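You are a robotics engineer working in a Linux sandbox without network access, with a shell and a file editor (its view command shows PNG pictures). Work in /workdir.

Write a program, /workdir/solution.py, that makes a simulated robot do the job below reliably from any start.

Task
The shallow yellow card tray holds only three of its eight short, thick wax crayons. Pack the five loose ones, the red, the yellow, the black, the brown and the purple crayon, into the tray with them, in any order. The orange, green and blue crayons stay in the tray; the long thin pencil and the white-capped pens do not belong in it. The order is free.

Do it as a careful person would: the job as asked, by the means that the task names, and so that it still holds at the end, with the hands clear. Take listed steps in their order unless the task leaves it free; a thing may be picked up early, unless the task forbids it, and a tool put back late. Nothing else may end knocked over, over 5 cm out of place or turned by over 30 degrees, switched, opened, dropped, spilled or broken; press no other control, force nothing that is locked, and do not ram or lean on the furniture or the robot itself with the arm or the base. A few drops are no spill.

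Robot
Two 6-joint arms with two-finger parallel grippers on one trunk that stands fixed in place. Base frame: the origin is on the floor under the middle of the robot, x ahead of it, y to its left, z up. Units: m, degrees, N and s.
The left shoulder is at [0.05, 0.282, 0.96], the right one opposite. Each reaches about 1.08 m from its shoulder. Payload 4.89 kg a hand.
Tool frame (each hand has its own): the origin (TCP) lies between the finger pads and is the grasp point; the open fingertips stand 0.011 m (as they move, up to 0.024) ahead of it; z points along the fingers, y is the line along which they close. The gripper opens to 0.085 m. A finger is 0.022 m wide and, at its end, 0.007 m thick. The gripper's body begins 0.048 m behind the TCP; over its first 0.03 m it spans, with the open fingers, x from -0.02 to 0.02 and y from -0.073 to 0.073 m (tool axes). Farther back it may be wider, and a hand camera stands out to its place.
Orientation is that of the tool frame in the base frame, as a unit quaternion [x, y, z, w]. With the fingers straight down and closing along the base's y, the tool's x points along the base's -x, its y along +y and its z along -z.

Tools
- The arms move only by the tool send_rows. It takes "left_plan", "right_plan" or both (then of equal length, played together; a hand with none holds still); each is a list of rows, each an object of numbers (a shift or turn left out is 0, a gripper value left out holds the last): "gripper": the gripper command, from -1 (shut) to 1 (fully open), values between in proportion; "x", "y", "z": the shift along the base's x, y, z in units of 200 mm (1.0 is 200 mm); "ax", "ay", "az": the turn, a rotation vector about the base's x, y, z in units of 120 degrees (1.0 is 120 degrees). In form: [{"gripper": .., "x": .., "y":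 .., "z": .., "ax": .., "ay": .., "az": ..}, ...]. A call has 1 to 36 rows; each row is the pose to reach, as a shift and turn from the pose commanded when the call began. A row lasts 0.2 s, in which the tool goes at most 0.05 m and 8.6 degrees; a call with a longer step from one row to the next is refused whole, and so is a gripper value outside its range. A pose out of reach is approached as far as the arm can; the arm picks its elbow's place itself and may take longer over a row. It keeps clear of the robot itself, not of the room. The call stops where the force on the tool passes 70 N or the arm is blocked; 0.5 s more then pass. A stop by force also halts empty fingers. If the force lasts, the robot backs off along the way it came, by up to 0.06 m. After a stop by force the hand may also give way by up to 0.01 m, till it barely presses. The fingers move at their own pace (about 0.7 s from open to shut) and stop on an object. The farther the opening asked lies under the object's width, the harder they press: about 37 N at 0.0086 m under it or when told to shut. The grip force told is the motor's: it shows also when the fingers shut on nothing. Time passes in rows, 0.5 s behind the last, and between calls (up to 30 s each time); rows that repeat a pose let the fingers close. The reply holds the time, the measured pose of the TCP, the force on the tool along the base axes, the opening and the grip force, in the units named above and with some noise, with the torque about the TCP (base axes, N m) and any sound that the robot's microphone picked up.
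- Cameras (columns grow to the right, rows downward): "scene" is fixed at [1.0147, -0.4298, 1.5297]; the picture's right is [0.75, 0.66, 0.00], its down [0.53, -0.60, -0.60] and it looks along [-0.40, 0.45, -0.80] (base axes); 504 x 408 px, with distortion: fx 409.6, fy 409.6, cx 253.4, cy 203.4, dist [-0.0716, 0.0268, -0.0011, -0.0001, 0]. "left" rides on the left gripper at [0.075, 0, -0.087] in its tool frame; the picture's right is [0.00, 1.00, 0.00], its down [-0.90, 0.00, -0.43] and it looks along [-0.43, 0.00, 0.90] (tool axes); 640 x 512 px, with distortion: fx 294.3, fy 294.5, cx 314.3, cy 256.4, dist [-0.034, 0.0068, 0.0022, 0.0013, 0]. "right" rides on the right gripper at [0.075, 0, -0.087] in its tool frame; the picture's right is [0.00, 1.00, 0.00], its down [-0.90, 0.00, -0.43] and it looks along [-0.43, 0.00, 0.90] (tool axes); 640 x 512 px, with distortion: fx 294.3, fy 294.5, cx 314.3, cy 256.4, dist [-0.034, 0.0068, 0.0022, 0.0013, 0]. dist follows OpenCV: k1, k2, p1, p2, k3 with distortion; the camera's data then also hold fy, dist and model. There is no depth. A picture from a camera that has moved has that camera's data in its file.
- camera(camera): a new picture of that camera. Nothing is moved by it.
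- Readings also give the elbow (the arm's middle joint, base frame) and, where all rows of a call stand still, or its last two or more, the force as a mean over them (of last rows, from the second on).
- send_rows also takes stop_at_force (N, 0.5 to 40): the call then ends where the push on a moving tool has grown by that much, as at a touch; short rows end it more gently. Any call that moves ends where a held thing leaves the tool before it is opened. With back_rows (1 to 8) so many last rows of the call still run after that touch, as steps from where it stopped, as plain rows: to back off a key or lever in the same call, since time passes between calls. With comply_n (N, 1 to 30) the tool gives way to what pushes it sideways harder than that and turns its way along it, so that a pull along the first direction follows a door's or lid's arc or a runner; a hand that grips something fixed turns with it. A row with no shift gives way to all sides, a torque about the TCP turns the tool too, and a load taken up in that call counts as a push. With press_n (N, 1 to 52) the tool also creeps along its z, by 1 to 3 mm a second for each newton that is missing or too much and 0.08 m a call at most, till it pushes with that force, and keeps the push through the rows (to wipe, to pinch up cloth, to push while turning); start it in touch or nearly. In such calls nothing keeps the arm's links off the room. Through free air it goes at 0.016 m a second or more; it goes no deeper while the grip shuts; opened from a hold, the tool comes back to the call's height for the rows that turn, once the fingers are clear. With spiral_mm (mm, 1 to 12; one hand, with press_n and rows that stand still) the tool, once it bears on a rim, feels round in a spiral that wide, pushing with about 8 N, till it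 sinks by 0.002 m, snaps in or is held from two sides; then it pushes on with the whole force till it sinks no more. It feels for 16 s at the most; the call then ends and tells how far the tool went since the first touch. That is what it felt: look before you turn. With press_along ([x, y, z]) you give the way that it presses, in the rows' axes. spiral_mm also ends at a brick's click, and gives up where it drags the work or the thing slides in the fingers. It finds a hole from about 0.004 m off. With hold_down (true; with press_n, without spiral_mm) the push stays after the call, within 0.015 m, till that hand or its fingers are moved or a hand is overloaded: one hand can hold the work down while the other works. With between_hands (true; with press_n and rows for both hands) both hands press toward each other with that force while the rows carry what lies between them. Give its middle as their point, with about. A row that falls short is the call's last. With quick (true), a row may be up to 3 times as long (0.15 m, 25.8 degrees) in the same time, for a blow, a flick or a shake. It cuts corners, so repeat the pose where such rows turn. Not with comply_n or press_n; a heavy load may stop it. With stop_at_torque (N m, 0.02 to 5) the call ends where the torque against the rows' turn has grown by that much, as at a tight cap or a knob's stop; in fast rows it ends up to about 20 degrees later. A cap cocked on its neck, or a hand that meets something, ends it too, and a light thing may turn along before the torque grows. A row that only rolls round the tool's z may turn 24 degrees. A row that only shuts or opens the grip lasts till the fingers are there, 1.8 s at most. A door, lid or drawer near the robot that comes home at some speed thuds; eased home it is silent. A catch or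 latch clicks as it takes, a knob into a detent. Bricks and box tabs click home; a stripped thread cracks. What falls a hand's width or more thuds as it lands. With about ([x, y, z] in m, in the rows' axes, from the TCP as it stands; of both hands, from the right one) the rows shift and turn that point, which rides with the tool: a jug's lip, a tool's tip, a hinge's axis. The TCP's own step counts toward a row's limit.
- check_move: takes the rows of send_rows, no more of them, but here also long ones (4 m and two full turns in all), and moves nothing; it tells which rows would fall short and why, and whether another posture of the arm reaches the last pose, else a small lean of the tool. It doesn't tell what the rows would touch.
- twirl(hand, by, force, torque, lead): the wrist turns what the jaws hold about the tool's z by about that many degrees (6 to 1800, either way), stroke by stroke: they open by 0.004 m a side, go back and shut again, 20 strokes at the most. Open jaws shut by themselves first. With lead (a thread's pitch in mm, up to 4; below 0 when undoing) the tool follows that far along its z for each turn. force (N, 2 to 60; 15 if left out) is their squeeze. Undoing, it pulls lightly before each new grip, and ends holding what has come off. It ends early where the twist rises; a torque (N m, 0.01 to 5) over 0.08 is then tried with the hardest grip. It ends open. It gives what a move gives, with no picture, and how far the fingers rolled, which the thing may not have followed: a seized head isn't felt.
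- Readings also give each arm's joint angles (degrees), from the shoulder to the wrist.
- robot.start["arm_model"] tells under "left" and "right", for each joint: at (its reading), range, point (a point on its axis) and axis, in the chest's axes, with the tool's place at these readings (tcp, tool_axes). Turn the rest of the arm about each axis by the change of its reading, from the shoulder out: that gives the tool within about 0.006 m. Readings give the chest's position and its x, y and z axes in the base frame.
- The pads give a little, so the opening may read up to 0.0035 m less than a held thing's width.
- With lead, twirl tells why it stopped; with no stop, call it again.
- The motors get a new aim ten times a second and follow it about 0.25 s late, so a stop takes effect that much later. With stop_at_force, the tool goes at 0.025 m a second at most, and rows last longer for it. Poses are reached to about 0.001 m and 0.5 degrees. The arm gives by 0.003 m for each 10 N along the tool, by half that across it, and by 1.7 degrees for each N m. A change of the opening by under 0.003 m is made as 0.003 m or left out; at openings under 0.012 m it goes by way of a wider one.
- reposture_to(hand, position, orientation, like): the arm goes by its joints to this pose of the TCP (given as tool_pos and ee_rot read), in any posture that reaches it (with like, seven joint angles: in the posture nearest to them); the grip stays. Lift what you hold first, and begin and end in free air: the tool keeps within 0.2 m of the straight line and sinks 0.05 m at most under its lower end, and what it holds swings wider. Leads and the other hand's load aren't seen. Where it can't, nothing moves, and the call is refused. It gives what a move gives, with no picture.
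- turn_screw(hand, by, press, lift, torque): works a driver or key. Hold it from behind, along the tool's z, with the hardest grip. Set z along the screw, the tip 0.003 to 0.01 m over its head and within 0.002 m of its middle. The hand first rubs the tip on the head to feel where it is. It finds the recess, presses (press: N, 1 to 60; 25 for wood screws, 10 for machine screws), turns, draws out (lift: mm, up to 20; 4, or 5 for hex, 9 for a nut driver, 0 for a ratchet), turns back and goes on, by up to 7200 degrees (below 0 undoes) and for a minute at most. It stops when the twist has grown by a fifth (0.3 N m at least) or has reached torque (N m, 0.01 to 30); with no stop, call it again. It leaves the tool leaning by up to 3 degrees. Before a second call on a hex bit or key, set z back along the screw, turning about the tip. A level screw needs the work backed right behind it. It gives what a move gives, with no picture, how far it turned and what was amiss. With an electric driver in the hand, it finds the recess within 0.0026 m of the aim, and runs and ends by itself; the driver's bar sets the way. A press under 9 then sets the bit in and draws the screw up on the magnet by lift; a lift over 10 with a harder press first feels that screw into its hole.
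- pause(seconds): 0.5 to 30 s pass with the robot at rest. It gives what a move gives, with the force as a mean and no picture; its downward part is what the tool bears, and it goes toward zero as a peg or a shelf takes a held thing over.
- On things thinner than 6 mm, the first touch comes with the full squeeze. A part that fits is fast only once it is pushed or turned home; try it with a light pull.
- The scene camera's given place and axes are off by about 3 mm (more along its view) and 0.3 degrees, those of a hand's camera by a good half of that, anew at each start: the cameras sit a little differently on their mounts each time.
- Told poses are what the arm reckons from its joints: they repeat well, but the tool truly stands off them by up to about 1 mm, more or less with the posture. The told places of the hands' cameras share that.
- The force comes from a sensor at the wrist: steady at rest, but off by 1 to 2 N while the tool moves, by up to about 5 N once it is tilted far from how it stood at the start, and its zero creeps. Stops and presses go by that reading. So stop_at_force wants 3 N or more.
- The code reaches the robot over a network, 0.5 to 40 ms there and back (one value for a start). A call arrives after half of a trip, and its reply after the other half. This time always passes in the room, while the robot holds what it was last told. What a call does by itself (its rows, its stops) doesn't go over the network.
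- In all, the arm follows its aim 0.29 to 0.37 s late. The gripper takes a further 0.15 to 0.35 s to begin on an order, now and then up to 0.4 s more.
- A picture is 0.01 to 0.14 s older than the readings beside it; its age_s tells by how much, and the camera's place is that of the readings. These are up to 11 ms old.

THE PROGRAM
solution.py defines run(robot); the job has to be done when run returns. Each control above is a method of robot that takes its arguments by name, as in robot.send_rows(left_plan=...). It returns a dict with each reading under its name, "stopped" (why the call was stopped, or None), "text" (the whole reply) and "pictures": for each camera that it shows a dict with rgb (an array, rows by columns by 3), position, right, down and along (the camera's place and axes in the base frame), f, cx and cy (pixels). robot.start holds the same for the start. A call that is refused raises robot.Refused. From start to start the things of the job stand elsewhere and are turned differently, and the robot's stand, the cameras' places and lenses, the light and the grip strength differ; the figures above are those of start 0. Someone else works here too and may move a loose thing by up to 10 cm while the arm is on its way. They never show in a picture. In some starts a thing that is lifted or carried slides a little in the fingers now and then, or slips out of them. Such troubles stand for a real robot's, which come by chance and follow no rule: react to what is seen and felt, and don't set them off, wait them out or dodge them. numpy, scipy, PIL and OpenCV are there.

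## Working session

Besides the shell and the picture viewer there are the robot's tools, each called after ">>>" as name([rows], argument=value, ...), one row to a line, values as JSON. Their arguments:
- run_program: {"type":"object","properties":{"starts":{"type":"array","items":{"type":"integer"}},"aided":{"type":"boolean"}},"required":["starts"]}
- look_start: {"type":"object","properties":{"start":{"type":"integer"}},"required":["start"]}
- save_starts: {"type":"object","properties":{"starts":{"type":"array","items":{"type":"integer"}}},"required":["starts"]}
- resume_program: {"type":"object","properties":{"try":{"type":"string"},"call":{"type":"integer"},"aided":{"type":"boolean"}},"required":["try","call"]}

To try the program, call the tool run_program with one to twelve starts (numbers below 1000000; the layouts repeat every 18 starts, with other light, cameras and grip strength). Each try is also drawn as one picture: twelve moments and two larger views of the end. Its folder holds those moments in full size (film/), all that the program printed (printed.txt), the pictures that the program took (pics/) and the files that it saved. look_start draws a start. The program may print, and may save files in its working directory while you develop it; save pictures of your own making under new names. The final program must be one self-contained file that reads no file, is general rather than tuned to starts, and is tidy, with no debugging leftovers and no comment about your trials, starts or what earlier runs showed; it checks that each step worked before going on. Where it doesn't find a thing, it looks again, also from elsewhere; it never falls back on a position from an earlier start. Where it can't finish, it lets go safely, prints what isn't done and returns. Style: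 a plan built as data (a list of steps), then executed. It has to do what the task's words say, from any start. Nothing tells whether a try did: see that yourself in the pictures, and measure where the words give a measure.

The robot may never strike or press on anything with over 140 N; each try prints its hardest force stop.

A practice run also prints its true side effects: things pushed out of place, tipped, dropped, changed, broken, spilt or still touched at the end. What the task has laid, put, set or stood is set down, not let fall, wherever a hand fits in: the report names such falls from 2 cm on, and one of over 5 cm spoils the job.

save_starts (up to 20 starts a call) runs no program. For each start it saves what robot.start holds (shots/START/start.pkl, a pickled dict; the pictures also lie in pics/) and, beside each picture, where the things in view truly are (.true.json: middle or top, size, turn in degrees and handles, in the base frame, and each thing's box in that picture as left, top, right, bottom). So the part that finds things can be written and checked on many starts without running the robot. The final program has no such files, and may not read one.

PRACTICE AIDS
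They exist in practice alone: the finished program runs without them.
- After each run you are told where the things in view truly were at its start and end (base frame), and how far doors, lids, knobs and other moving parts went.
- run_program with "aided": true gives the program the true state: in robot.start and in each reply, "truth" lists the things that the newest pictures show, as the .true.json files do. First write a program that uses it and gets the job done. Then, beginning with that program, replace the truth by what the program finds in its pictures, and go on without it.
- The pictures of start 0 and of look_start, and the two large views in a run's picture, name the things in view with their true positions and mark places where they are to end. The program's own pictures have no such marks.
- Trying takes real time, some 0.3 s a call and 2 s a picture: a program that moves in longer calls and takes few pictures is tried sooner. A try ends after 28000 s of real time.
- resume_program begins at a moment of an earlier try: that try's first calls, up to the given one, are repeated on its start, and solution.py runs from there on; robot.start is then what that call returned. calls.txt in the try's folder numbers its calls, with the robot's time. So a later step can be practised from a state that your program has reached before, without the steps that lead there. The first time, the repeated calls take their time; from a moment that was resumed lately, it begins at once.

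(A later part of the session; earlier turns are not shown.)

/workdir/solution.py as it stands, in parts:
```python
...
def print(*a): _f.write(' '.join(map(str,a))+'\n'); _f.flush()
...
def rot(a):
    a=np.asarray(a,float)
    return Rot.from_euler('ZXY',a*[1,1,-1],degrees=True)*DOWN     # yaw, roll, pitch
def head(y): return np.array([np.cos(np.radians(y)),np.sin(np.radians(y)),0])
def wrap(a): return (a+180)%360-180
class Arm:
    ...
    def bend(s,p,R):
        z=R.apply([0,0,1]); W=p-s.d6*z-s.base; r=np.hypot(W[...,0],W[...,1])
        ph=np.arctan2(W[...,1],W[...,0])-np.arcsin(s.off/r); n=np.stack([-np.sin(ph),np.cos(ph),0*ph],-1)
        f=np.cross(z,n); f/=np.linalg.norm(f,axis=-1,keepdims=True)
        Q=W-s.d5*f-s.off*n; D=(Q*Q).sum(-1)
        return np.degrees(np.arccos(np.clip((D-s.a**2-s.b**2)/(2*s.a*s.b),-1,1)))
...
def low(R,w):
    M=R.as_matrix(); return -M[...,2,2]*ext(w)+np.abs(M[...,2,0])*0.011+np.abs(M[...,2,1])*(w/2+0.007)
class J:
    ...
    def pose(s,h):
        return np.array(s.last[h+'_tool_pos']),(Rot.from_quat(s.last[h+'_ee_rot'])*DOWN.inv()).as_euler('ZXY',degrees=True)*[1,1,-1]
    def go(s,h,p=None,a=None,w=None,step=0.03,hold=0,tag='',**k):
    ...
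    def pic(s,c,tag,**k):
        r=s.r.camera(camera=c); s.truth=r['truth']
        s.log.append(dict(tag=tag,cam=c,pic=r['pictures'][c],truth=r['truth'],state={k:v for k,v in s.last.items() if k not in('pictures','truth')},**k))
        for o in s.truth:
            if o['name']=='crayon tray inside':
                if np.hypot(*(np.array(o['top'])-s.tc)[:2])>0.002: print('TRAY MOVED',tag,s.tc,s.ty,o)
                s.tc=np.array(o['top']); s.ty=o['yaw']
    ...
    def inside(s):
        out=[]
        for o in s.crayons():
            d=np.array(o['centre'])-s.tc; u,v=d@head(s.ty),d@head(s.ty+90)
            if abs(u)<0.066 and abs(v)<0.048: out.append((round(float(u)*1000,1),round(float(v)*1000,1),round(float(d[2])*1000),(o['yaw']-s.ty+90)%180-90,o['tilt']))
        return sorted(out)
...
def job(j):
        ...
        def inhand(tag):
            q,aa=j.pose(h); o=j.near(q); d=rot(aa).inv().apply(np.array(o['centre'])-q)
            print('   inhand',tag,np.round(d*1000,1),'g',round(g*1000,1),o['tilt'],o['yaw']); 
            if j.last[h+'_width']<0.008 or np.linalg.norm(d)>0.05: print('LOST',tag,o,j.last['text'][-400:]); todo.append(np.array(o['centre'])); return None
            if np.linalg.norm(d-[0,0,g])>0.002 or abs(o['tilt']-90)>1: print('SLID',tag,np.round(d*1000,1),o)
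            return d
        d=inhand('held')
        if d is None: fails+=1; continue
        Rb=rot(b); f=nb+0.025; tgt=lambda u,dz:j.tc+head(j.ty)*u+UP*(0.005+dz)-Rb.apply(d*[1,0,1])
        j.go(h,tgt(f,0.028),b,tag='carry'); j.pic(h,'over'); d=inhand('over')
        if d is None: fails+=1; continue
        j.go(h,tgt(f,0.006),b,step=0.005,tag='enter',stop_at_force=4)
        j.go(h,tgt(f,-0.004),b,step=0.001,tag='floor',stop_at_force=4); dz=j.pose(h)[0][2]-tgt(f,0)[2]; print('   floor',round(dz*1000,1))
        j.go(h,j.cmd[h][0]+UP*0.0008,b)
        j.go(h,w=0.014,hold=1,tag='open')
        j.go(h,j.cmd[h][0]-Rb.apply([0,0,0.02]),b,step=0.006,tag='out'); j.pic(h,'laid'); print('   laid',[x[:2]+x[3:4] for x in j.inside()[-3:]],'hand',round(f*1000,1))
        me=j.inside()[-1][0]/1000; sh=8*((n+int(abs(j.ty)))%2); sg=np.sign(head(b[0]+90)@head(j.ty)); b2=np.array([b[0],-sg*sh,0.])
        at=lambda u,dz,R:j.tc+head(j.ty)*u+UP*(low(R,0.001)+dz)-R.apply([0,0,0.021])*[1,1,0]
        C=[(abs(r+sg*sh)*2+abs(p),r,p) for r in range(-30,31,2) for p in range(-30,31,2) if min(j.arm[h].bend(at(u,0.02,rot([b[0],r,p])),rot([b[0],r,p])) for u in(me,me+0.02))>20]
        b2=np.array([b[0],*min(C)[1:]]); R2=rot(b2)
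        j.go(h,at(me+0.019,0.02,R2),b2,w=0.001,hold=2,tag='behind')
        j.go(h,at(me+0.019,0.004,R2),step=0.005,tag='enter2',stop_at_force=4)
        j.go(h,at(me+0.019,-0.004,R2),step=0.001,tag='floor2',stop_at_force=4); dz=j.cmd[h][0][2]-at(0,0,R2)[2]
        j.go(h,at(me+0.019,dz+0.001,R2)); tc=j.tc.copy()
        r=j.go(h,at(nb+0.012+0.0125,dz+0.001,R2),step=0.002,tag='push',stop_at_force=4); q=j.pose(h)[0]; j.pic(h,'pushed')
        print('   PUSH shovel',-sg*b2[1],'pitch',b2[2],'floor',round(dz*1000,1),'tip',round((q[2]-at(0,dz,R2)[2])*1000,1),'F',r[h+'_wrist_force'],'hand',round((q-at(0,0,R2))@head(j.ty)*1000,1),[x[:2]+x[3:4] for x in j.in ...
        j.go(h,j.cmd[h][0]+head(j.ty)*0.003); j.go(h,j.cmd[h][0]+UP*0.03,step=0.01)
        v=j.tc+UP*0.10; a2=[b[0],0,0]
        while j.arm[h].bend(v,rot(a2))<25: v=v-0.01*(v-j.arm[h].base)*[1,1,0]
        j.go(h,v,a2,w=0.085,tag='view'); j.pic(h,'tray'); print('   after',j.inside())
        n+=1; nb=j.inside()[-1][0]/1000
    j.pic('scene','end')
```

>>> run_program(starts=[6,7,9,8,3,14], aided=true)

```text
start 6: the program ran to its end; ended at 183 s after 137 calls; force stops 0; side effects: none; picture: runs/004_start6/film.png
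truly, at the start (base frame, m): wax crayon middle [0.85, 0.25, 0.765], turned -90.0 degrees; crayon tray inside top [0.916, 0.056, 0.762], turned 76.0 degrees; wax crayon middle [0.85, 0.18, 0.765], turned -90.0 degrees; wax crayon middle [0.85, -0.08, 0.765], turned -90.0 degrees; wax crayon middle [0.85, -0.15, 0.765], turned -90.0 degrees; wax crayon middle [0.85, -0.22, 0.765], turned -90.0 degrees; small paper disc middle [1.015, -0.397, 0.76], its own corners [[0.995, -0.396, 0.76], [1.013, -0.417, 0.76], [1.035, -0.399, 0.76], [1.017, -0.377, 0.76]], 100% lying open; medium paper disc middle [1.02, -0.325, 0.76], its own corners [[0.993, -0.313, 0.76], [1.007, -0.353, 0.76], [1.047, -0.338, 0.76], [1.033, -0.298, 0.76]], 100% lying open; right table drawer middle [0.906, -0.26, 0.665], slid to 0.0 (shut 0.0, open 0.3); large paper disc middle [1.025, -0.235, 0.76], its own corners [[0.997, -0.207, 0.76], [0.997, -0.263, 0.76], [1.053, -0.263, 0.76], [1.054, -0.207, 0.76]], 100% lying open; ribbon middle [1.045, -0.473, 0.761], its own corners [[0.987, -0.46, 0.76], [0.989, -0.481, 0.76], [1.102, -0.484, 0.76], [1.1, -0.463, 0.76]], 100% lying open
truly, at the end (base frame, m): wax crayon middle [0.922, 0.081, 0.767], turned -103.0 degrees; crayon tray inside top [0.908, 0.025, 0.762], turned 76.0 degrees; wax crayon middle [0.915, 0.057, 0.767], turned -103.0 degrees; wax crayon middle [0.907, 0.022, 0.767], turned -103.0 degrees; wax crayon middle [0.911, 0.034, 0.767], turned -103.0 degrees; wax crayon middle [0.904, 0.012, 0.767], turned -103.0 degrees; crayon tray middle [0.908, 0.025, 0.769], turned 76.0 degrees; wax crayon middle [0.9, -0.009, 0.767], turned 76.0 degrees; wax crayon middle [0.897, -0.02, 0.767], turned -104.0 degrees; wax crayon middle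 [0.894, -0.032, 0.767], turned 76.0 degrees; compass head middle [1.031, 0.149, 0.765], turned to 11.8 degrees (shut 0.0, open 48.0); short pencil middle [1.075, 0.112, 0.765], turned -15.0 degrees; drawing compass middle [1.063, 0.125, 0.765], turned -90.0 degrees; compass needle leg middle [1.07, 0.146, 0.764], turned to 23.6 degrees (shut 6.0, open 90.0); compass clamp nut middle [1.089, 0.1, 0.765], turned to 0.0 degrees (shut 0.0, open 180.0); steel ruler middle [1.111, -0.016, 0.76], turned -90.0 degrees
truly, parts that move: right table drawer slides from 0 (shut) to 300 (open) mm: 0 at the start, 0 to 0 on the way, 0 at the end; compass head turns from 0 (shut) to 48 (open) degrees: 11.8 at the start, 11.8 to 11.8 on the way, 11.8 at the end; compass needle leg turns from 6 (shut) to 90 (open) degrees: 23.6 at the start, 23.6 to 23.6 on the way, 23.6 at the end; left table drawer slides from 0 (shut) to 300 (open) mm: 0 at the start, 0 to 0 on the way, 0 at the end; compass clamp nut turns from 0 (shut) to 180 (open) degrees: 0 at the start, 0 to 0 on the way, 0 at the end

start 7: the program ran to its end; ended at 185 s after 137 calls; force stops 0; side effects: none; picture: runs/004_start7/film.png
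truly, at the start (base frame, m): wax crayon middle [0.8, 0.25, 0.765], turned -90.0 degrees; crayon tray inside top [0.888, 0.054, 0.762], turned -11.0 degrees; wax crayon middle [0.8, 0.18, 0.765], turned -90.0 degrees; wax crayon middle [0.8, -0.08, 0.765], turned -90.0 degrees; wax crayon middle [0.8, -0.15, 0.765], turned -90.0 degrees; wax crayon middle [0.8, -0.22, 0.765], turned -90.0 degrees; wax crayon middle [0.831, 0.064, 0.767], turned -11.0 degrees; wax crayon middle [0.843, 0.063, 0.767], turned 169.0 degrees; wax crayon middle [0.855, 0.06, 0.767], turned -11.0 degrees; crayon tray middle [0.888, 0.054, 0.769], turned -11.0 degrees
truly, at the end (base frame, m): wax crayon middle [0.888, 0.054, 0.767], turned 169.0 degrees; crayon tray inside top [0.881, 0.055, 0.762], turned -11.0 degrees; wax crayon middle [0.898, 0.052, 0.767], turned -11.0 degrees; wax crayon middle [0.878, 0.056, 0.767], turned -11.0 degrees; wax crayon middle [0.869, 0.058, 0.767], turned 169.0 degrees; wax crayon middle [0.859, 0.061, 0.767], turned -11.0 degrees; wax crayon middle [0.847, 0.061, 0.767], turned -11.0 degrees; crayon tray middle [0.881, 0.055, 0.769], turned -11.0 degrees; wax crayon middle [0.835, 0.064, 0.767], turned 169.0 degrees; wax crayon middle [0.823, 0.066, 0.767], turned -11.0 degrees; compass head middle [0.981, 0.149, 0.765], turned to 11.8 degrees (shut 0.0, open 48.0); short pencil middle [1.025, 0.112, 0.765], turned -15.0 degrees; drawing compass middle [1.013, 0.125, 0.765], turned -90.0 degrees; compass clamp nut middle [1.039, 0.1, 0.765], turned to 0.0 degrees (shut 0.0, open 180.0); compass needle leg middle [1.02, 0.146, 0.764], turned to 23.6 degrees (shut 6.0, open 90.0); steel ruler middle [1.061, -0.016, 0.76], turned -90.0 degrees
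truly, parts that move: compass head turns from 0 (shut) to 48 (open) degrees: 11.8 at the start, 11.8 to 11.8 on the way, 11.8 at the end; compass needle leg turns from 6 (shut) to 90 (open) degrees: 23.6 at the start, 23.6 to 23.6 on the way, 23.6 at the end; compass clamp nut turns from 0 (shut) to 180 (open) degrees: 0 at the start, 0 to 0 on the way, 0 at the end

start 9: the program ran to its end; ended at 185 s after 137 calls; force stops 0; side effects: none; picture: runs/004_start9/film.png
truly, at the start (base frame, m): wax crayon middle [0.85, 0.2, 0.765], turned -90.0 degrees; crayon tray inside top [0.866, -0.023, 0.762], turned -159.0 degrees; wax crayon middle [0.85, 0.13, 0.765], turned -90.0 degrees; wax crayon middle [0.85, -0.13, 0.765], turned -90.0 degrees; wax crayon middle [0.85, -0.2, 0.765], turned -90.0 degrees; wax crayon middle [0.85, -0.27, 0.765], turned -90.0 degrees
truly, at the end (base frame, m): wax crayon middle [0.823, -0.038, 0.767], turned 21.0 degrees; crayon tray inside top [0.874, -0.02, 0.762], turned -159.0 degrees; wax crayon middle [0.836, -0.035, 0.767], turned -159.0 degrees; wax crayon middle [0.859, -0.025, 0.767], turned -159.0 degrees; wax crayon middle [0.87, -0.021, 0.767], turned -158.0 degrees; wax crayon middle [0.889, -0.014, 0.767], turned -159.0 degrees; crayon tray middle [0.874, -0.02, 0.769], turned -159.0 degrees; wax crayon middle [0.906, -0.007, 0.767], turned -159.0 degrees; wax crayon middle [0.917, -0.003, 0.767], turned 21.0 degrees; wax crayon middle [0.928, 0.002, 0.767], turned -159.0 degrees; compass head middle [1.031, 0.099, 0.765], turned to 11.8 degrees (shut 0.0, open 48.0); short pencil middle [1.075, 0.062, 0.765], turned -15.0 degrees; drawing compass middle [1.063, 0.075, 0.765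], turned -90.0 degrees; compass needle leg middle [1.07, 0.096, 0.764], turned to 23.6 degrees (shut 6.0, open 90.0); compass clamp nut middle [1.089, 0.05, 0.765], turned to 0.0 degrees (shut 0.0, open 180.0); steel ruler middle [1.111, -0.066, 0.76], turned -90.0 degrees
truly, parts that move: compass head turns from 0 (shut) to 48 (open) degrees: 11.8 at the start, 11.8 to 11.8 on the way, 11.8 at the end; compass needle leg turns from 6 (shut) to 90 (open) degrees: 23.6 at the start, 23.6 to 23.6 on the way, 23.6 at the end; compass clamp nut turns from 0 (shut) to 180 (open) degrees: 0 at the start, 0 to 0 on the way, 0 at the end; left table drawer slides from 0 (shut) to 300 (open) mm: 0 at the start, 0 to 0 on the way, 0 at the end; right table drawer slides from 0 (shut) to 300 (open) mm: 0 at the start, 0 to 0 on the way, 0 at the end; silver safety pin point turns from 0 (shut) to 28 (open) degrees: 0 at the start, 0 to 0 on the way, 0 at the end

start 8: the program ran to its end; ended at 185 s after 137 calls; force stops 0; side effects: none; picture: runs/004_start8/film.png
truly, at the start (base frame, m): wax crayon middle [0.8, 0.25, 0.765], turned -90.0 degrees; crayon tray inside top [0.819, 0.083, 0.762], turned 95.0 degrees; wax crayon middle [0.8, 0.18, 0.765], turned -90.0 degrees; wax crayon middle [0.8, -0.08, 0.765], turned -90.0 degrees; wax crayon middle [0.8, -0.15, 0.765], turned -90.0 degrees; wax crayon middle [0.8, -0.22, 0.765], turned -90.0 degrees; crayon tray middle [0.819, 0.083, 0.769], turned 95.0 degrees; wax crayon middle [0.822, 0.049, 0.767], turned 95.0 degrees; wax crayon middle [0.823, 0.037, 0.767], turned -85.0 degrees; wax crayon middle [0.824, 0.025, 0.767], turned 95.0 degrees
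truly, at the end (base frame, m): wax crayon middle [0.819, 0.09, 0.767], turned -85.0 degrees; crayon tray inside top [0.82, 0.079, 0.762], turned 95.0 degrees; wax crayon middle [0.819, 0.1, 0.767], turned -85.0 degrees; wax crayon middle [0.816, 0.124, 0.767], turned -85.0 degrees; wax crayon middle [0.82, 0.079, 0.767], turned -85.0 degrees; wax crayon middle [0.822, 0.056, 0.767], turned -84.0 degrees; crayon tray middle [0.82, 0.079, 0.769], turned 95.0 degrees; wax crayon middle [0.823, 0.045, 0.767], turned 95.0 degrees; wax crayon middle [0.824, 0.033, 0.767], turned -85.0 degrees; wax crayon middle [0.825, 0.021, 0.767], turned 95.0 degrees; compass head middle [0.981, 0.149, 0.765], turned to 11.8 degrees (shut 0.0, open 48.0); short pencil middle [1.025, 0.112, 0.765], turned -15.0 degrees; drawing compass middle [1.013, 0.125, 0.765], turned -90.0 degrees; compass needle leg middle [1.02, 0.146, 0.764], turned to 23.6 degrees (shut 6.0, open 90.0); compass clamp nut middle [1.039, 0.1, 0.765], turned to 0.0 degrees (shut 0.0, open 180.0); steel ruler middle [1.061, -0.016, 0.76], turned -90.0 degrees
truly, parts that move: compass head turns from 0 (shut) to 48 (open) degrees: 11.8 at the start, 11.8 to 11.8 on the way, 11.8 at the end; compass needle leg turns from 6 (shut) to 90 (open) degrees: 23.6 at the start, 23.6 to 23.6 on the way, 23.6 at the end; left table drawer slides from 0 (shut) to 300 (open) mm: 0 at the start, 0 to 0 on the way, 0 at the end; compass clamp nut turns from 0 (shut) to 180 (open) degrees: 0 at the start, 0 to 0 on the way, 0 at the end

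start 3: the program ran to its end; ended at 183 s after 137 calls; force stops 0; side effects: none; picture: runs/004_start3/film.png
truly, at the start (base frame, m): wax crayon middle [0.75, 0.3, 0.765], turned -90.0 degrees; crayon tray inside top [0.806, 0.124, 0.762], turned 31.0 degrees; wax crayon middle [0.75, 0.23, 0.765], turned -90.0 degrees; wax crayon middle [0.75, -0.03, 0.765], turned -90.0 degrees; wax crayon middle [0.75, -0.1, 0.765], turned -90.0 degrees; wax crayon middle [0.75, -0.17, 0.765], turned -90.0 degrees; medium paper disc middle [0.92, -0.275, 0.76], its own corners [[0.893, -0.263, 0.76], [0.907, -0.303, 0.76], [0.947, -0.288, 0.76], [0.933, -0.248, 0.76]], 100% lying open; large paper disc middle [0.925, -0.185, 0.76], its own corners [[0.897, -0.157, 0.76], [0.897, -0.213, 0.76], [0.953, -0.213, 0.76], [0.954, -0.157, 0.76]], 100% lying open; small paper disc middle [0.915, -0.347, 0.76], its own corners [[0.895, -0.345, 0.76], [0.913, -0.367, 0.76], [0.935, -0.349, 0.76], [0.917, -0.327, 0.76]], 100% lying open; right table drawer middle [0.806, -0.21, 0.665], slid to 0.0 (shut 0.0, open 0.3); wax crayon middle [0.756, 0.094, 0.767], turned 31.0 degrees; wax crayon middle [0.777, 0.106, 0.767], turned 31.0 degrees; wax crayon middle [0.766, 0.101, 0.767], turned -149.0 degrees
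truly, at the end (base frame, m): wax crayon middle [0.801, 0.12, 0.767], turned -149.0 degrees; crayon tray inside top [0.796, 0.118, 0.762], turned 31.0 degrees; wax crayon middle [0.809, 0.125, 0.767], turned -149.0 degrees; wax crayon middle [0.83, 0.138, 0.767], turned -149.0 degrees; wax crayon middle [0.838, 0.143, 0.767], turned 31.0 degrees; wax crayon middle [0.789, 0.113, 0.767], turned -149.0 degrees; crayon tray middle [0.796, 0.118, 0.769], turned 31.0 degrees; wax crayon middle [0.767, 0.1, 0.767], turned 31.0 degrees; wax crayon middle [0.757, 0.094, 0.767], turned -149.0 degrees; wax crayon middle [0.747, 0.088, 0.767], turned 31.0 degrees; compass head middle [0.931, 0.199, 0.765], turned to 11.8 degrees (shut 0.0, open 48.0); short pencil middle [0.975, 0.162, 0.765], turned -15.0 degrees; drawing compass middle [0.963, 0.175, 0.765], turned -90.0 degrees; compass needle leg middle [0.97, 0.196, 0.764], turned to 23.6 degrees (shut 6.0, open 90.0); compass clamp nut middle [0.989, 0.15, 0.765], turned to 0.0 degrees (shut 0.0, open 180.0); steel ruler middle [1.011, 0.034, 0.76], turned -90.0 degrees
truly, parts that move: right table drawer slides from 0 (shut) to 300 (open) mm: 0 at the start, 0 to 0 on the way, 0 at the end; compass head turns from 0 (shut) to 48 (open) degrees: 11.8 at the start, 11.8 to 11.8 on the way, 11.8 at the end; compass needle leg turns from 6 (shut) to 90 (open) degrees: 23.6 at the start, 23.6 to 23.6 on the way, 23.6 at the end; left table drawer slides from 0 (shut) to 300 (open) mm: 0 at the start, 0 to 0 on the way, 0 at the end; compass clamp nut turns from 0 (shut) to 180 (open) degrees: 0 at the start, 0 to 0 on the way, 0 at the end; silver safety pin point turns from 0 (shut) to 28 (open) degrees: 0 at the start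, 0 to 0 on the way, 0 at the end

start 14: the program ran to its end; ended at 185 s after 137 calls; force stops 0; side effects: none; picture: runs/004_start14/film.png
truly, at the start (base frame, m): wax crayon middle [0.85, 0.25, 0.765], turned -90.0 degrees; crayon tray inside top [0.758, 0.035, 0.762], turned -168.0 degrees; wax crayon middle [0.85, 0.18, 0.765], turned -90.0 degrees; wax crayon middle [0.85, -0.08, 0.765], turned -90.0 degrees; wax crayon middle [0.85, -0.15, 0.765], turned -90.0 degrees; wax crayon middle [0.85, -0.22, 0.765], turned -90.0 degrees; crayon tray middle [0.758, 0.035, 0.769], turned -168.0 degrees; wax crayon middle [0.791, 0.042, 0.767], turned -168.0 degrees; wax crayon middle [0.803, 0.044, 0.767], turned 12.0 degrees; wax crayon middle [0.815, 0.047, 0.767], turned -168.0 degrees
truly, at the end (base frame, m): wax crayon middle [0.78, 0.039, 0.767], turned -168.0 degrees; crayon tray inside top [0.763, 0.036, 0.762], turned -168.0 degrees; wax crayon middle [0.768, 0.037, 0.767], turned -168.0 degrees; wax crayon middle [0.754, 0.034, 0.767], turned -168.0 degrees; wax crayon middle [0.744, 0.032, 0.767], turned -168.0 degrees; wax crayon middle [0.719, 0.027, 0.767], turned -168.0 degrees; crayon tray middle [0.763, 0.036, 0.769], turned -168.0 degrees; wax crayon middle [0.797, 0.043, 0.767], turned -168.0 degrees; wax crayon middle [0.809, 0.045, 0.767], turned 12.0 degrees; wax crayon middle [0.82, 0.048, 0.767], turned -168.0 degrees; compass head middle [1.031, 0.149, 0.765], turned to 11.8 degrees (shut 0.0, open 48.0); short pencil middle [1.075, 0.112, 0.765], turned -15.0 degrees; drawing compass middle [1.063, 0.125, 0.765], turned -90.0 degrees; compass needle leg middle [1.07, 0.146, 0.764], turned to 23.6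 degrees (shut 6.0, open 90.0); steel ruler middle [1.111, -0.016, 0.76], turned -90.0 degrees; large paper disc middle [1.025, -0.235, 0.76], its own corners [[0.997, -0.207, 0.76], [0.997, -0.263, 0.76], [1.053, -0.263, 0.76], [1.054, -0.207, 0.76]], 100% lying open
truly, parts that move: compass head turns from 0 (shut) to 48 (open) degrees: 11.8 at the start, 11.8 to 11.8 on the way, 11.8 at the end; left table drawer slides from 0 (shut) to 300 (open) mm: 0 at the start, 0 to 0 on the way, 0 at the end; compass needle leg turns from 6 (shut) to 90 (open) degrees: 23.6 at the start, 23.6 to 23.6 on the way, 23.6 at the end; right table drawer slides from 0 (shut) to 300 (open) mm: 0 at the start, 0 to 0 on the way, 0 at the end; compass clamp nut turns from 0 (shut) to 180 (open) degrees: 0 at the start, 0 to 0 on the way, 0 at the end
```

```bash
cd /workdir; for d in runs/004*; do echo == $d; grep -E "PUSH|laid \[|LOST|MOVED|SLID over" $d/trace.txt | sed -E 's/\.0\b//g; s/np.float64//g' | cut -c1-170 | grep -v "TRAY MOVED pushed"; done
```

```text
== runs/004_start14
   laid [(-45.9, 0.6, 0), (-33.7, 0, 0), (-8.2, -0.3, 0)] hand -9
   PUSH shovel 8 pitch 0 floor -0.5 tip 1.6 F [-1.6, -0.3, 0.8] hand -4.9 [(-46.1, -0.4, 0), (-33.9, -1, 0), (-15.5, -0.8, 0)] tray [4. 0. 0.]
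   laid [(-33.9, -1, 0), (-16.5, -0.6, 0), (9.2, 0.1, 0)] hand 8.5
   PUSH shovel 0 pitch 0 floor 0 tip 1.1 F [-1.1, -0.8, 0] hand 8.2 [(-33.9, -1, 0), (-16.5, -0.6, 0), (-6.3, -0.7, 0)] tray [0. 0. 0.]
   laid [(-16.5, -0.6, 0), (-5.3, -0.9, 0), (20.4, -0.2, 0)] hand 19.7
   PUSH shovel 8 pitch 0 floor -1 tip 1.8 F [-0.5, -0.6, 2.7] hand 19 [(-16.5, -0.6, 0), (-5.3, -0.9, 0), (8, -0.7, 0)] tray [0. 0. 0.]
   laid [(-5.3, -0.9, 0), (9.2, 0.1, 0), (34.7, -0.2, 0)] hand 34.2
   PUSH shovel 0 pitch 0 floor -0.3 tip 0.3 F [-0.7, 0, 0.6] hand 34.9 [(-5.1, 0.1, 0), (9.2, 0.1, 0), (19.4, -0, 0)] tray [1. 1. 0.]
   laid [(9.2, 0.1, 0), (20.4, -0.2, 0), (45.9, -0.6, 0)] hand 45.4
   PUSH shovel 8 pitch 0 floor 14.9 tip 0.5 F [-0.3, 0.4, 0.2] hand 44.5 [(9.2, 0.1, 0), (19.4, -0, 0), (44.9, -0.3, 0)] tray [0. 0. 0.]
== runs/004_start3
   laid [(-46.1, 0.9, 0), (-34.1, -0.5, 0), (-9.4, -0.2, 0)] hand -9
   PUSH shovel -6 pitch 0 floor -4 tip 2.7 F [-1.9, -0.9, 2.6] hand 9.6 [(-46.6, 0, 0), (-34.1, -0.5, 0), (-9.4, -0.2, 0)] tray [-12.  -7.   0.]
TRAY MOVED tray [0.794 0.117 0.762] 31 {'name': 'crayon tray inside', 'top': [0.796, 0.118, 0.762], 'size': [0.126, 0.092], 'yaw': 31}
SLID over [ 1.2  0.9 21.6] {'name': 'wax crayon', 'centre': [0.811, 0.127, 0.794], 'size': [0.01, 0.01, 0.086], 'yaw': -149, 'tilt': 90, 'foot_top_z': [0.789, 0.799]}
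   laid [(-34.1, -0.5, 0), (-8.1, 0.2, 0), (17.5, -0, 0)] hand 16.9
   PUSH shovel 8 pitch 0 floor -0.3 tip 1.1 F [0.7, 0.3, -0.3] hand 16.5 [(-34.1, -0.5, 0), (-8.1, 0.2, 0), (4.5, -0.3, 0)] tray [0. 0. 0.]
   laid [(-8.1, 0.2, 0), (4.5, -0.3, 0), (30, -0.5, 0)] hand 29.5
   PUSH shovel -0 pitch 0 floor 0.4 tip 0.8 F [0.9, 0.5, 0.5] hand 29.3 [(-8.1, 0.2, 0), (4.5, -0.3, 0), (14.7, -0.7, 0)] tray [0. 0. 0.]
   laid [(4.5, -0.3, 0), (14.7, -0.7, 0), (40, 0.5, 0)] hand 39.7
   PUSH shovel 8 pitch 0 floor 10.5 tip 1.2 F [0.5, 0.2, -0.1] hand 38.7 [(4.5, -0.3, 0), (13.9, -0.2, 0), (40, 0.5, 0)] tray [1. 0. 0.]
SLID over [ 2.2  1.  21.4] {'name': 'wax crayon', 'centre': [0.853, 0.154, 0.795], 'size': [0.01, 0.01, 0.086], 'yaw': -149, 'tilt': 90, 'foot_top_z': [0.79, 0.8]}
   laid [(13.9, -0.2, 0), (38.6, 0.1, 0), (49.4, 0.7, 0)] hand 65
   PUSH shovel -0 pitch 0 floor 16 tip 0.4 F [0.8, 0.2, 0.3] hand 65.4 [(14.7, -0.7, 0), (39.4, -0.4, 0), (48.9, -0.2, 0)] tray [-1.  0.  0.]
== runs/004_start6
   laid [(-46.3, -0.2, 0), (-34, -0.2, 0), (-11.4, 0.2, 0)] hand -9
   PUSH shovel 4 pitch 30 floor -0.9 tip 1.2 F [0.6, 1.2, 2.5] hand -3 [(-45.4, 0, 0), (-34, -0.2, 0), (-14.6, 0.5, 0)] tray [-1. -6.  0.]
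SLID over [-0.4 -0.2 19.1] {'name': 'wax crayon', 'centre': [0.918, 0.062, 0.795], 'size': [0.01, 0.01, 0.086], 'yaw': -104, 'tilt': 90, 'foot_top_z': [0.79, 0.8]}
   laid [(-34, -0.2, 0), (-12.6, 1, 0), (12.4, -0, 0)] hand 12.4
   PUSH shovel -0 pitch 6 floor -0.4 tip 1.2 F [1, 0.2, 2.8] hand 12.4 [(-34, -0.2, 0), (-12.6, 1, 0), (-2.2, 0.5, 0)] tray [0. 0. 0.]
   laid [(-12.6, 1, 0), (-2.2, 0.5, 0), (22.8, -0.5, 0)] hand 22.8
   PUSH shovel 8 pitch 4 floor -1 tip 0.4 F [0.2, -0.3, 1.5] hand 22.5 [(-13.6, 0.7, 0), (-3.2, 0.2, 0), (9.5, -0.7, 1)] tray [0. 0. 0.]
SLID over [-1.  -0.9 19.9] {'name': 'wax crayon', 'centre': [0.923, 0.082, 0.795], 'size': [0.01, 0.01, 0.086], 'yaw': -104, 'tilt': 90, 'foot_top_z': [0.79, 0.801]}
   laid [(-3.2, 0.2, 0), (9.5, -0.7, 1), (34, 0.2, 0)] hand 34.5
   PUSH shovel -0 pitch 4 floor -0.4 tip 2.1 F [0.4, 1.6, 2.6] hand 44.5 [(-2.2, 0.5, 0), (10.4, -0.5, 1), (30.8, 0.5, 1)] tray [ -3. -10.   0.]
   laid [(9.5, -0.7, 1), (33.7, 1.2, 1), (58.7, 0.2, 0)] hand 58.7
   PUSH shovel 8 pitch 4 floor 6.7 tip 1 F [-0.4, -0.3, 0.7] hand 73.7 [(9.5, -0.7, 1), (32.7, 0.9, 1), (57.7, -0, 1)] tray [ -4. -15.   0.]
== runs/004_start7
   laid [(-45.9, 0.2, 0), (-33.5, -0.4, 0), (-8.2, 0.4, 0)] hand -9
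   PUSH shovel -2 pitch 16 floor 0.1 tip 1 F [1, -0.2, 2.4] hand -5.7 [(-45.9, 0.2, 0), (-34.7, 0.4, 0), (-19.8, 2.3, -4)] tray [-3.  0.  0.]
SLID over [-1.5 -0.1 19.5] {'name': 'wax crayon', 'centre': [0.89, 0.053, 0.794], 'size': [0.01, 0.01, 0.086], 'yaw': 169, 'tilt': 89, 'foot_top_z': [0.788, 0.8]}
   laid [(-34.7, 0.4, 0), (-19.8, 2.3, -4), (4.9, 1, 0)] hand 5.2
   PUSH shovel -4 pitch 0 floor -0.7 tip 0.5 F [0.4, -0.3, -0.9] hand 6.2 [(-33.5, -0.4, 0), (-19.6, 1.3, -2), (-9.2, 0.2, -1)] tray [-1.  1.  0.]
   laid [(-19.6, 1.3, -2), (-9.2, 0.2, -1), (16.5, -0.9, 0)] hand 15.8
   PUSH shovel -6 pitch 0 floor -1.1 tip 0.9 F [0.3, 0, -0.8] hand 15.2 [(-20.6, 1.1, -1), (-10.2, 0.1, -1), (-1, -0.2, -1)] tray [0. 0. 0.]
   laid [(-10.2, 0.1, -1), (-1, -0.2, -1), (24.5, -0.3, 0)] hand 24
   PUSH shovel -8 pitch 0 floor -1.2 tip 0.8 F [0.2, 0, -0.3] hand 24.1 [(-11.2, -0.1, -1), (-2, -0.4, -1), (8.2, -0.4, -1)] tray [-1.  0.  0.]
   laid [(-2, -0.4, -1), (8.2, -0.4, -1), (33.7, -0.6, 0)] hand 33.2
   PUSH shovel -10 pitch 0 floor -1.2 tip 0.8 F [0.2, 0.4, -0.4] hand 34.7 [(-2.2, 0.6, 0), (8, 0.5, 0), (18.2, 0.5, 0)] tray [-2.  0.  0.]
== runs/004_start8
   laid [(-46.2, 0, 0), (-34.1, -0, 0), (-9.1, -0.2, 0)] hand -9
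   PUSH shovel -0 pitch 2 floor -0.3 tip 1.1 F [-0.1, -0.3, 0] hand -8.6 [(-46.2, 0, 0), (-34.1, -0, 0), (-23.1, 0, 1)] tray [ 0. -1.  0.]
   laid [(-34.1, -0, 0), (-22.1, -0.1, 1), (3, -0.3, 0)] hand 2.9
   PUSH shovel 8 pitch 8 floor -1.1 tip 1.2 F [-0.9, 0.4, 2.3] hand 11.2 [(-34.1, -0, 0), (-22.1, -0.1, 1), (0, 0, 0)] tray [ 1. -8.  0.]
   laid [(-22.1, -0.1, 1), (2, -0.2, 0), (27.1, -0.4, 0)] hand 27
   PUSH shovel -0 pitch 0 floor -0.3 tip 1.2 F [0.4, 0.5, 0.1] hand 25.9 [(-22.1, -0.1, 1), (2, -0.2, 0), (12, -0, 0)] tray [0. 0. 0.]
   laid [(2, -0.2, 0), (12, -0, 0), (36.1, -0.1, 0)] hand 37
   PUSH shovel 8 pitch 0 floor -1 tip 1.1 F [0.3, 1.2, 1.9] hand 32.7 [(0, 0, 0), (11, 0, 0), (21, -0.8, 0)] tray [0. 4. 0.]
   laid [(11, 0, 0), (21, -0.8, 0), (46.2, -0, 0)] hand 46
   PUSH shovel -0 pitch 0 floor 15.6 tip 0.8 F [0.1, 0.7, -0.1] hand 45.4 [(11, 0, 0), (21, -0.8, 0), (45.2, 0.1, 0)] tray [0. 0. 0.]
== runs/004_start9
   laid [(-45.9, 0.5, 0), (-34.5, -0.7, 0), (-8.5, 0.1, 0)] hand -9
   PUSH shovel 0 pitch 0 floor -0.3 tip 2 F [0.1, -0.1, 2.1] hand -2.4 [(-46.2, -0.5, 0), (-34.5, -0.7, 0), (-16.2, -0.2, 0)] tray [1. 0. 0.]
   laid [(-34.5, -0.7, 0), (-16.2, -0.2, 0), (9.5, -0.4, 1)] hand 8.8
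   PUSH shovel 8 pitch 0 floor -0.9 tip 1.7 F [-0.1, -0.5, 2.8] hand 11.8 [(-34.2, 0.3, 0), (-17.1, 0.1, 0), (1.3, 0.6, 1)] tray [2. 2. 0.]
   laid [(-17.1, 0.1, 0), (4.5, 0.4, 1), (30.1, 0.2, 0)] hand 29.5
   PUSH shovel 0 pitch 0 floor -0.1 tip 0.5 F [0, -0.2, 0.1] hand 30.3 [(-16.2, -0.2, 0), (5.4, 0.1, 1), (16.2, 0.2, 0)] tray [1. 0. 0.]
   laid [(5.4, 0.1, 1), (16.2, 0.2, 0), (40.9, 0.4, 0)] hand 41.2
   PUSH shovel 8 pitch 0 floor 10.4 tip 0.9 F [-0.8, -0.5, 0] hand 40.5 [(5.4, 0.1, 1), (16.2, 0.2, 0), (40.9, 0.4, 0)] tray [0. 0. 0.]
   laid [(16.2, 0.2, 0), (40.9, 0.4, 0), (54.4, -0.5, 0)] hand 65.9
   PUSH shovel 0 pitch 0 floor 15.8 tip 0.5 F [-0.5, 0, 1] hand 68.9 [(15.8, -0.7, 0), (40.9, 0.4, 0), (53.1, -1.1, 0)] tray [4. 1. 0.]
```

```bash
cd /workdir; python3 - <<'E'
import pickle,glob,numpy as np
from scipy.spatial.transform import Rotation as Rot
rows=[]
for d in sorted(glob.glob('runs/004*')):
    for l in pickle.load(open(d+'/log.pkl','rb')):
        if l['tag']!='pushed': continue
        h=l['cam'];s=l['state'];q=np.array(s[h+'_tool_pos']);R=Rot.from_quat(s[h+'_ee_rot'])
        if q[2]>0.793: continue
        P=[R.inv().apply(np.array(o['centre'])-q)*1000 for o in l['truth'] if o['name']=='wax crayon']
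        p=min(P,key=lambda p:np.linalg.norm(p-[0,0,20]))
        y=R.apply([0,np.sign(p[1]),0]); x=R.apply([1,0,0])
        rows.append((round(np.degrees(np.arcsin(y[2]))),round(np.degrees(np.arcsin(x[2]))),np.round(p,1).tolist(),s[h+'_wrist_force'][2],s[h+'_width'],q[2],d[-7:]))
for r in sorted(rows): print(r)
E
grep -A12 "behind" runs/004_start8/trace.txt | sed -n 15,27p | cut -c1-150
```

```text
(-10, 0, [-0.2, 16.0, 17.2], -0.4, 0.0, np.float64(0.7867), '_start7')
(-8, 0, [0.3, 15.6, 17.6], -0.3, 0.0, np.float64(0.7866), '_start7')
(-6, 0, [-0.1, -18.7, 16.7], 2.6, 0.0, np.float64(0.7856), '_start3')
(-6, 0, [-0.0, 15.9, 18.2], -0.8, 0.0, np.float64(0.7867), '_start7')
(-4, 0, [0.9, -15.3, 18.5], -0.9, 0.0, np.float64(0.7865), '_start7')
(-2, -16, [-1.2, 14.1, 23.4], 2.4, 0.0, np.float64(0.7896), '_start7')
(0, -6, [0.3, -14.5, 21.1], 2.8, 0.0, np.float64(0.788), '_start6')
(0, -4, [0.7, -13.6, 21.7], 2.6, 0.0, np.float64(0.7886), '_start6')
(0, -2, [0.2, -14.6, 20.4], 0.0, 0.0, np.float64(0.7874), '_start8')
(0, 0, [-0.5, 14.2, 19.6], 0.1, 0.0, np.float64(0.7866), '_start9')
(0, 0, [-0.4, -14.5, 20.4], 0.5, 0.0, np.float64(0.7874), '_start3')
(0, 0, [-0.2, -13.8, 20.1], 0.1, 0.0, np.float64(0.7871), '_start8')
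(0, 0, [-0.2, 13.7, 20.9], 2.1, 0.0, np.float64(0.7879), '_start9')
(0, 0, [-0.1, 14.5, 20.3], 0.0, 0.0, np.float64(0.7873), 'start14')
(0, 0, [1.1, 15.6, 19.2], 0.6, 0.0, np.float64(0.7862), 'start14')
(4, -30, [2.1, -11.4, 25.3], 2.5, 0.0, np.float64(0.7892), '_start6')
(8, -8, [0.3, -10.9, 23.4], 2.3, 0.0, np.float64(0.7884), '_start8')
(8, -4, [-0.6, -13.0, 22.2], 1.5, 0.0, np.float64(0.7871), '_start6')
(8, 0, [-1.1, -11.7, 21.9], 1.9, 0.0, np.float64(0.7871), '_start8')
(8, 0, [-0.0, 10.5, 22.7], 0.8, 0.0, np.float64(0.7881), 'start14')
(8, 0, [0.1, -11.9, 22.7], -0.3, 0.0, np.float64(0.7878), '_start3')
(8, 0, [0.5, 10.3, 22.5], 2.8, 0.0, np.float64(0.7878), '_start9')
(8, 0, [0.7, 10.9, 22.5], 2.7, 0.0, np.float64(0.7878), 'start14')
  behind right t 65.5 err [-0.   0.5 -0.2] [-0.1 -0.2  0.2] F [-0.5, -1.3, 0.1] w 0.0 33.6 elb 21.8 21.7  
  enter2 right t 67.0 err [-0.1  0.3 -0.3] [-0.2 -0.2  0.2] F [-1.0, -1.1, -0.1] w 0.0 33.8 elb 22.9 22.9  
  floor2 right t 69.6 err [0.1 0.4 2.9] [-0.1 -0.2  0.2] F [-0.3, -0.9, 1.5] w 0.0 34.0 elb 23.1 23.0 stopped in row 9 (right hand): the force on the 
   right t 70.5 err [ 0.1  0.4 -0.8] [-0.1 -0.2  0.2] F [-0.1, -1.1, 0.6] w 0.0 33.2 elb 23.1 23.0  
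  push right t 73.2 err [0.2 0.8 0.2] [-0.2 -0.2  0.2] F [-0.9, 0.4, 2.3] w 0.0 33.8 elb 29.4 29.3  
TRAY MOVED pushed [0.819 0.082 0.762] 95.0 {'name': 'crayon tray inside', 'top': [0.82, 0.074, 0.762], 'size': [0.126, 0.092], 'yaw': 95.0}
   PUSH shovel 8.0 pitch 8.0 floor -1.1 tip 1.2 F [-0.9, 0.4, 2.3] hand 11.2 [(-34.1, -0.0, 0.0), (-22.1, -0.1, 1.0), (0.0, 0.0, 0.0)] tray [ 1. -8.  
   right t 74.1 err [-0.4  0.2 -0.3] [-0.  -0.2  0. ] F [-1.0, -1.1, 0.4] w 0.0 33.7 elb 28.7 28.6  
   right t 75.5 err [-0.2  0.1  0. ] [-0.  -0.1  0.2] F [-0.6, -0.8, 0.1] w 0.0 33.8 elb 27.3 27.4  
  view right t 76.8 err [ 0.   0.6 -0.3] [0.  0.2 0.1] F [0.1, 0.1, -0.8] w 0.0853 0.1 elb 29.1 29.2  
   after [(-57.2, -0.0, 5, 0.0, 90), (-45.2, -0.1, 5, 0.0, 90), (-34.1, -0.0, 5, 0.0, 90), (-22.1, -0.1, 5, 1.0, 90), (2.0, -0.2, 5, 0.0, 90)]
CRAYON [0.8   0.25  0.765] left [0. 0. 0.] [5. 0. 0.] 0.0
  park right t 80.4 err [ 0.2  0.3 -0.3] [-0.   0.3 -0. ] F [0.1, -0.5, -0.5] w 0.0853 0.1 elb 110.5 110.5  
```

```bash
cd /workdir; cp solution.py dev/aided2.py; python3 - <<'E'
s=open('dev/aided2.py').read()
a=s.index("        me=j.inside()[-1][0]/1000"); b=s.index("        v=j.tc+UP*0.10")
s=s[:a]+'''        me=j.inside()[-1][0]/1000; b2=b
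        if n<7:
          at=lambda u,dz,R:j.tc+head(j.ty)*u+UP*(low(R,0.014)+dz)-R.apply([0,0,0.021])*[1,1,0]
          A=np.array([(wrap(j.ty+f),r,p) for f in(0,180) for r in range(-20,21,2) for p in range(-20,21,2)],float); R=rot(A)
          bd=np.min([j.arm[h].bend(j.tc+head(j.ty)*u+UP*0.04-R.apply([0,0,0.021]),R) for u in(me,me+0.02)],0)
          b2=A[np.argmin(np.abs(A[:,1:]).sum(1)+1000*(bd<20)+1000*(np.abs(A[:,0])>135)+0.02*np.abs(A[:,0]))]; R2=rot(b2)
          j.go(h,at(me+0.020,0.025,R2),b2,tag='behind')
          j.go(h,at(me+0.020,0.004,R2),step=0.005,tag='enter2',stop_at_force=4)
          j.go(h,at(me+0.020,-0.004,R2),step=0.001,tag='floor2',stop_at_force=4); dz=j.cmd[h][0][2]-at(0,0,R2)[2]
          j.go(h,at(me+0.020,dz+0.0015,R2)); tc=j.tc.copy()
          r=j.go(h,at(nb+0.0115+0.016,dz+0.0015,R2),step=0.002,tag='push',stop_at_force=4); q=j.pose(h)[0]; j.pic(h,'pushed')
          print('   PUSH lean',b2[1:],'shovel',round(float(-R2.apply([0,0,57])@head(j.ty))),'floor',round(dz*1000,1),'F',r[h+'_wrist_force'][2],'hand',round((q-at(0,0,R2))@head(j.ty)*1000,1),[x[:1]+x[3:4] for x in j.inside()[-2:]],'tray',np.round((j.tc-tc)*1000)[:2])
          j.go(h,j.cmd[h][0]+head(j.ty)*0.003); j.go(h,j.cmd[h][0]+UP*0.03,step=0.01)
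'''+s[b:]
s=s.replace("a2=[b[0],0,0]","a2=[b2[0],0,0]").replace("f=nb+0.025","f=nb+0.023")
open('solution.py','w').write(s)
E
```

```text
(no output)
```

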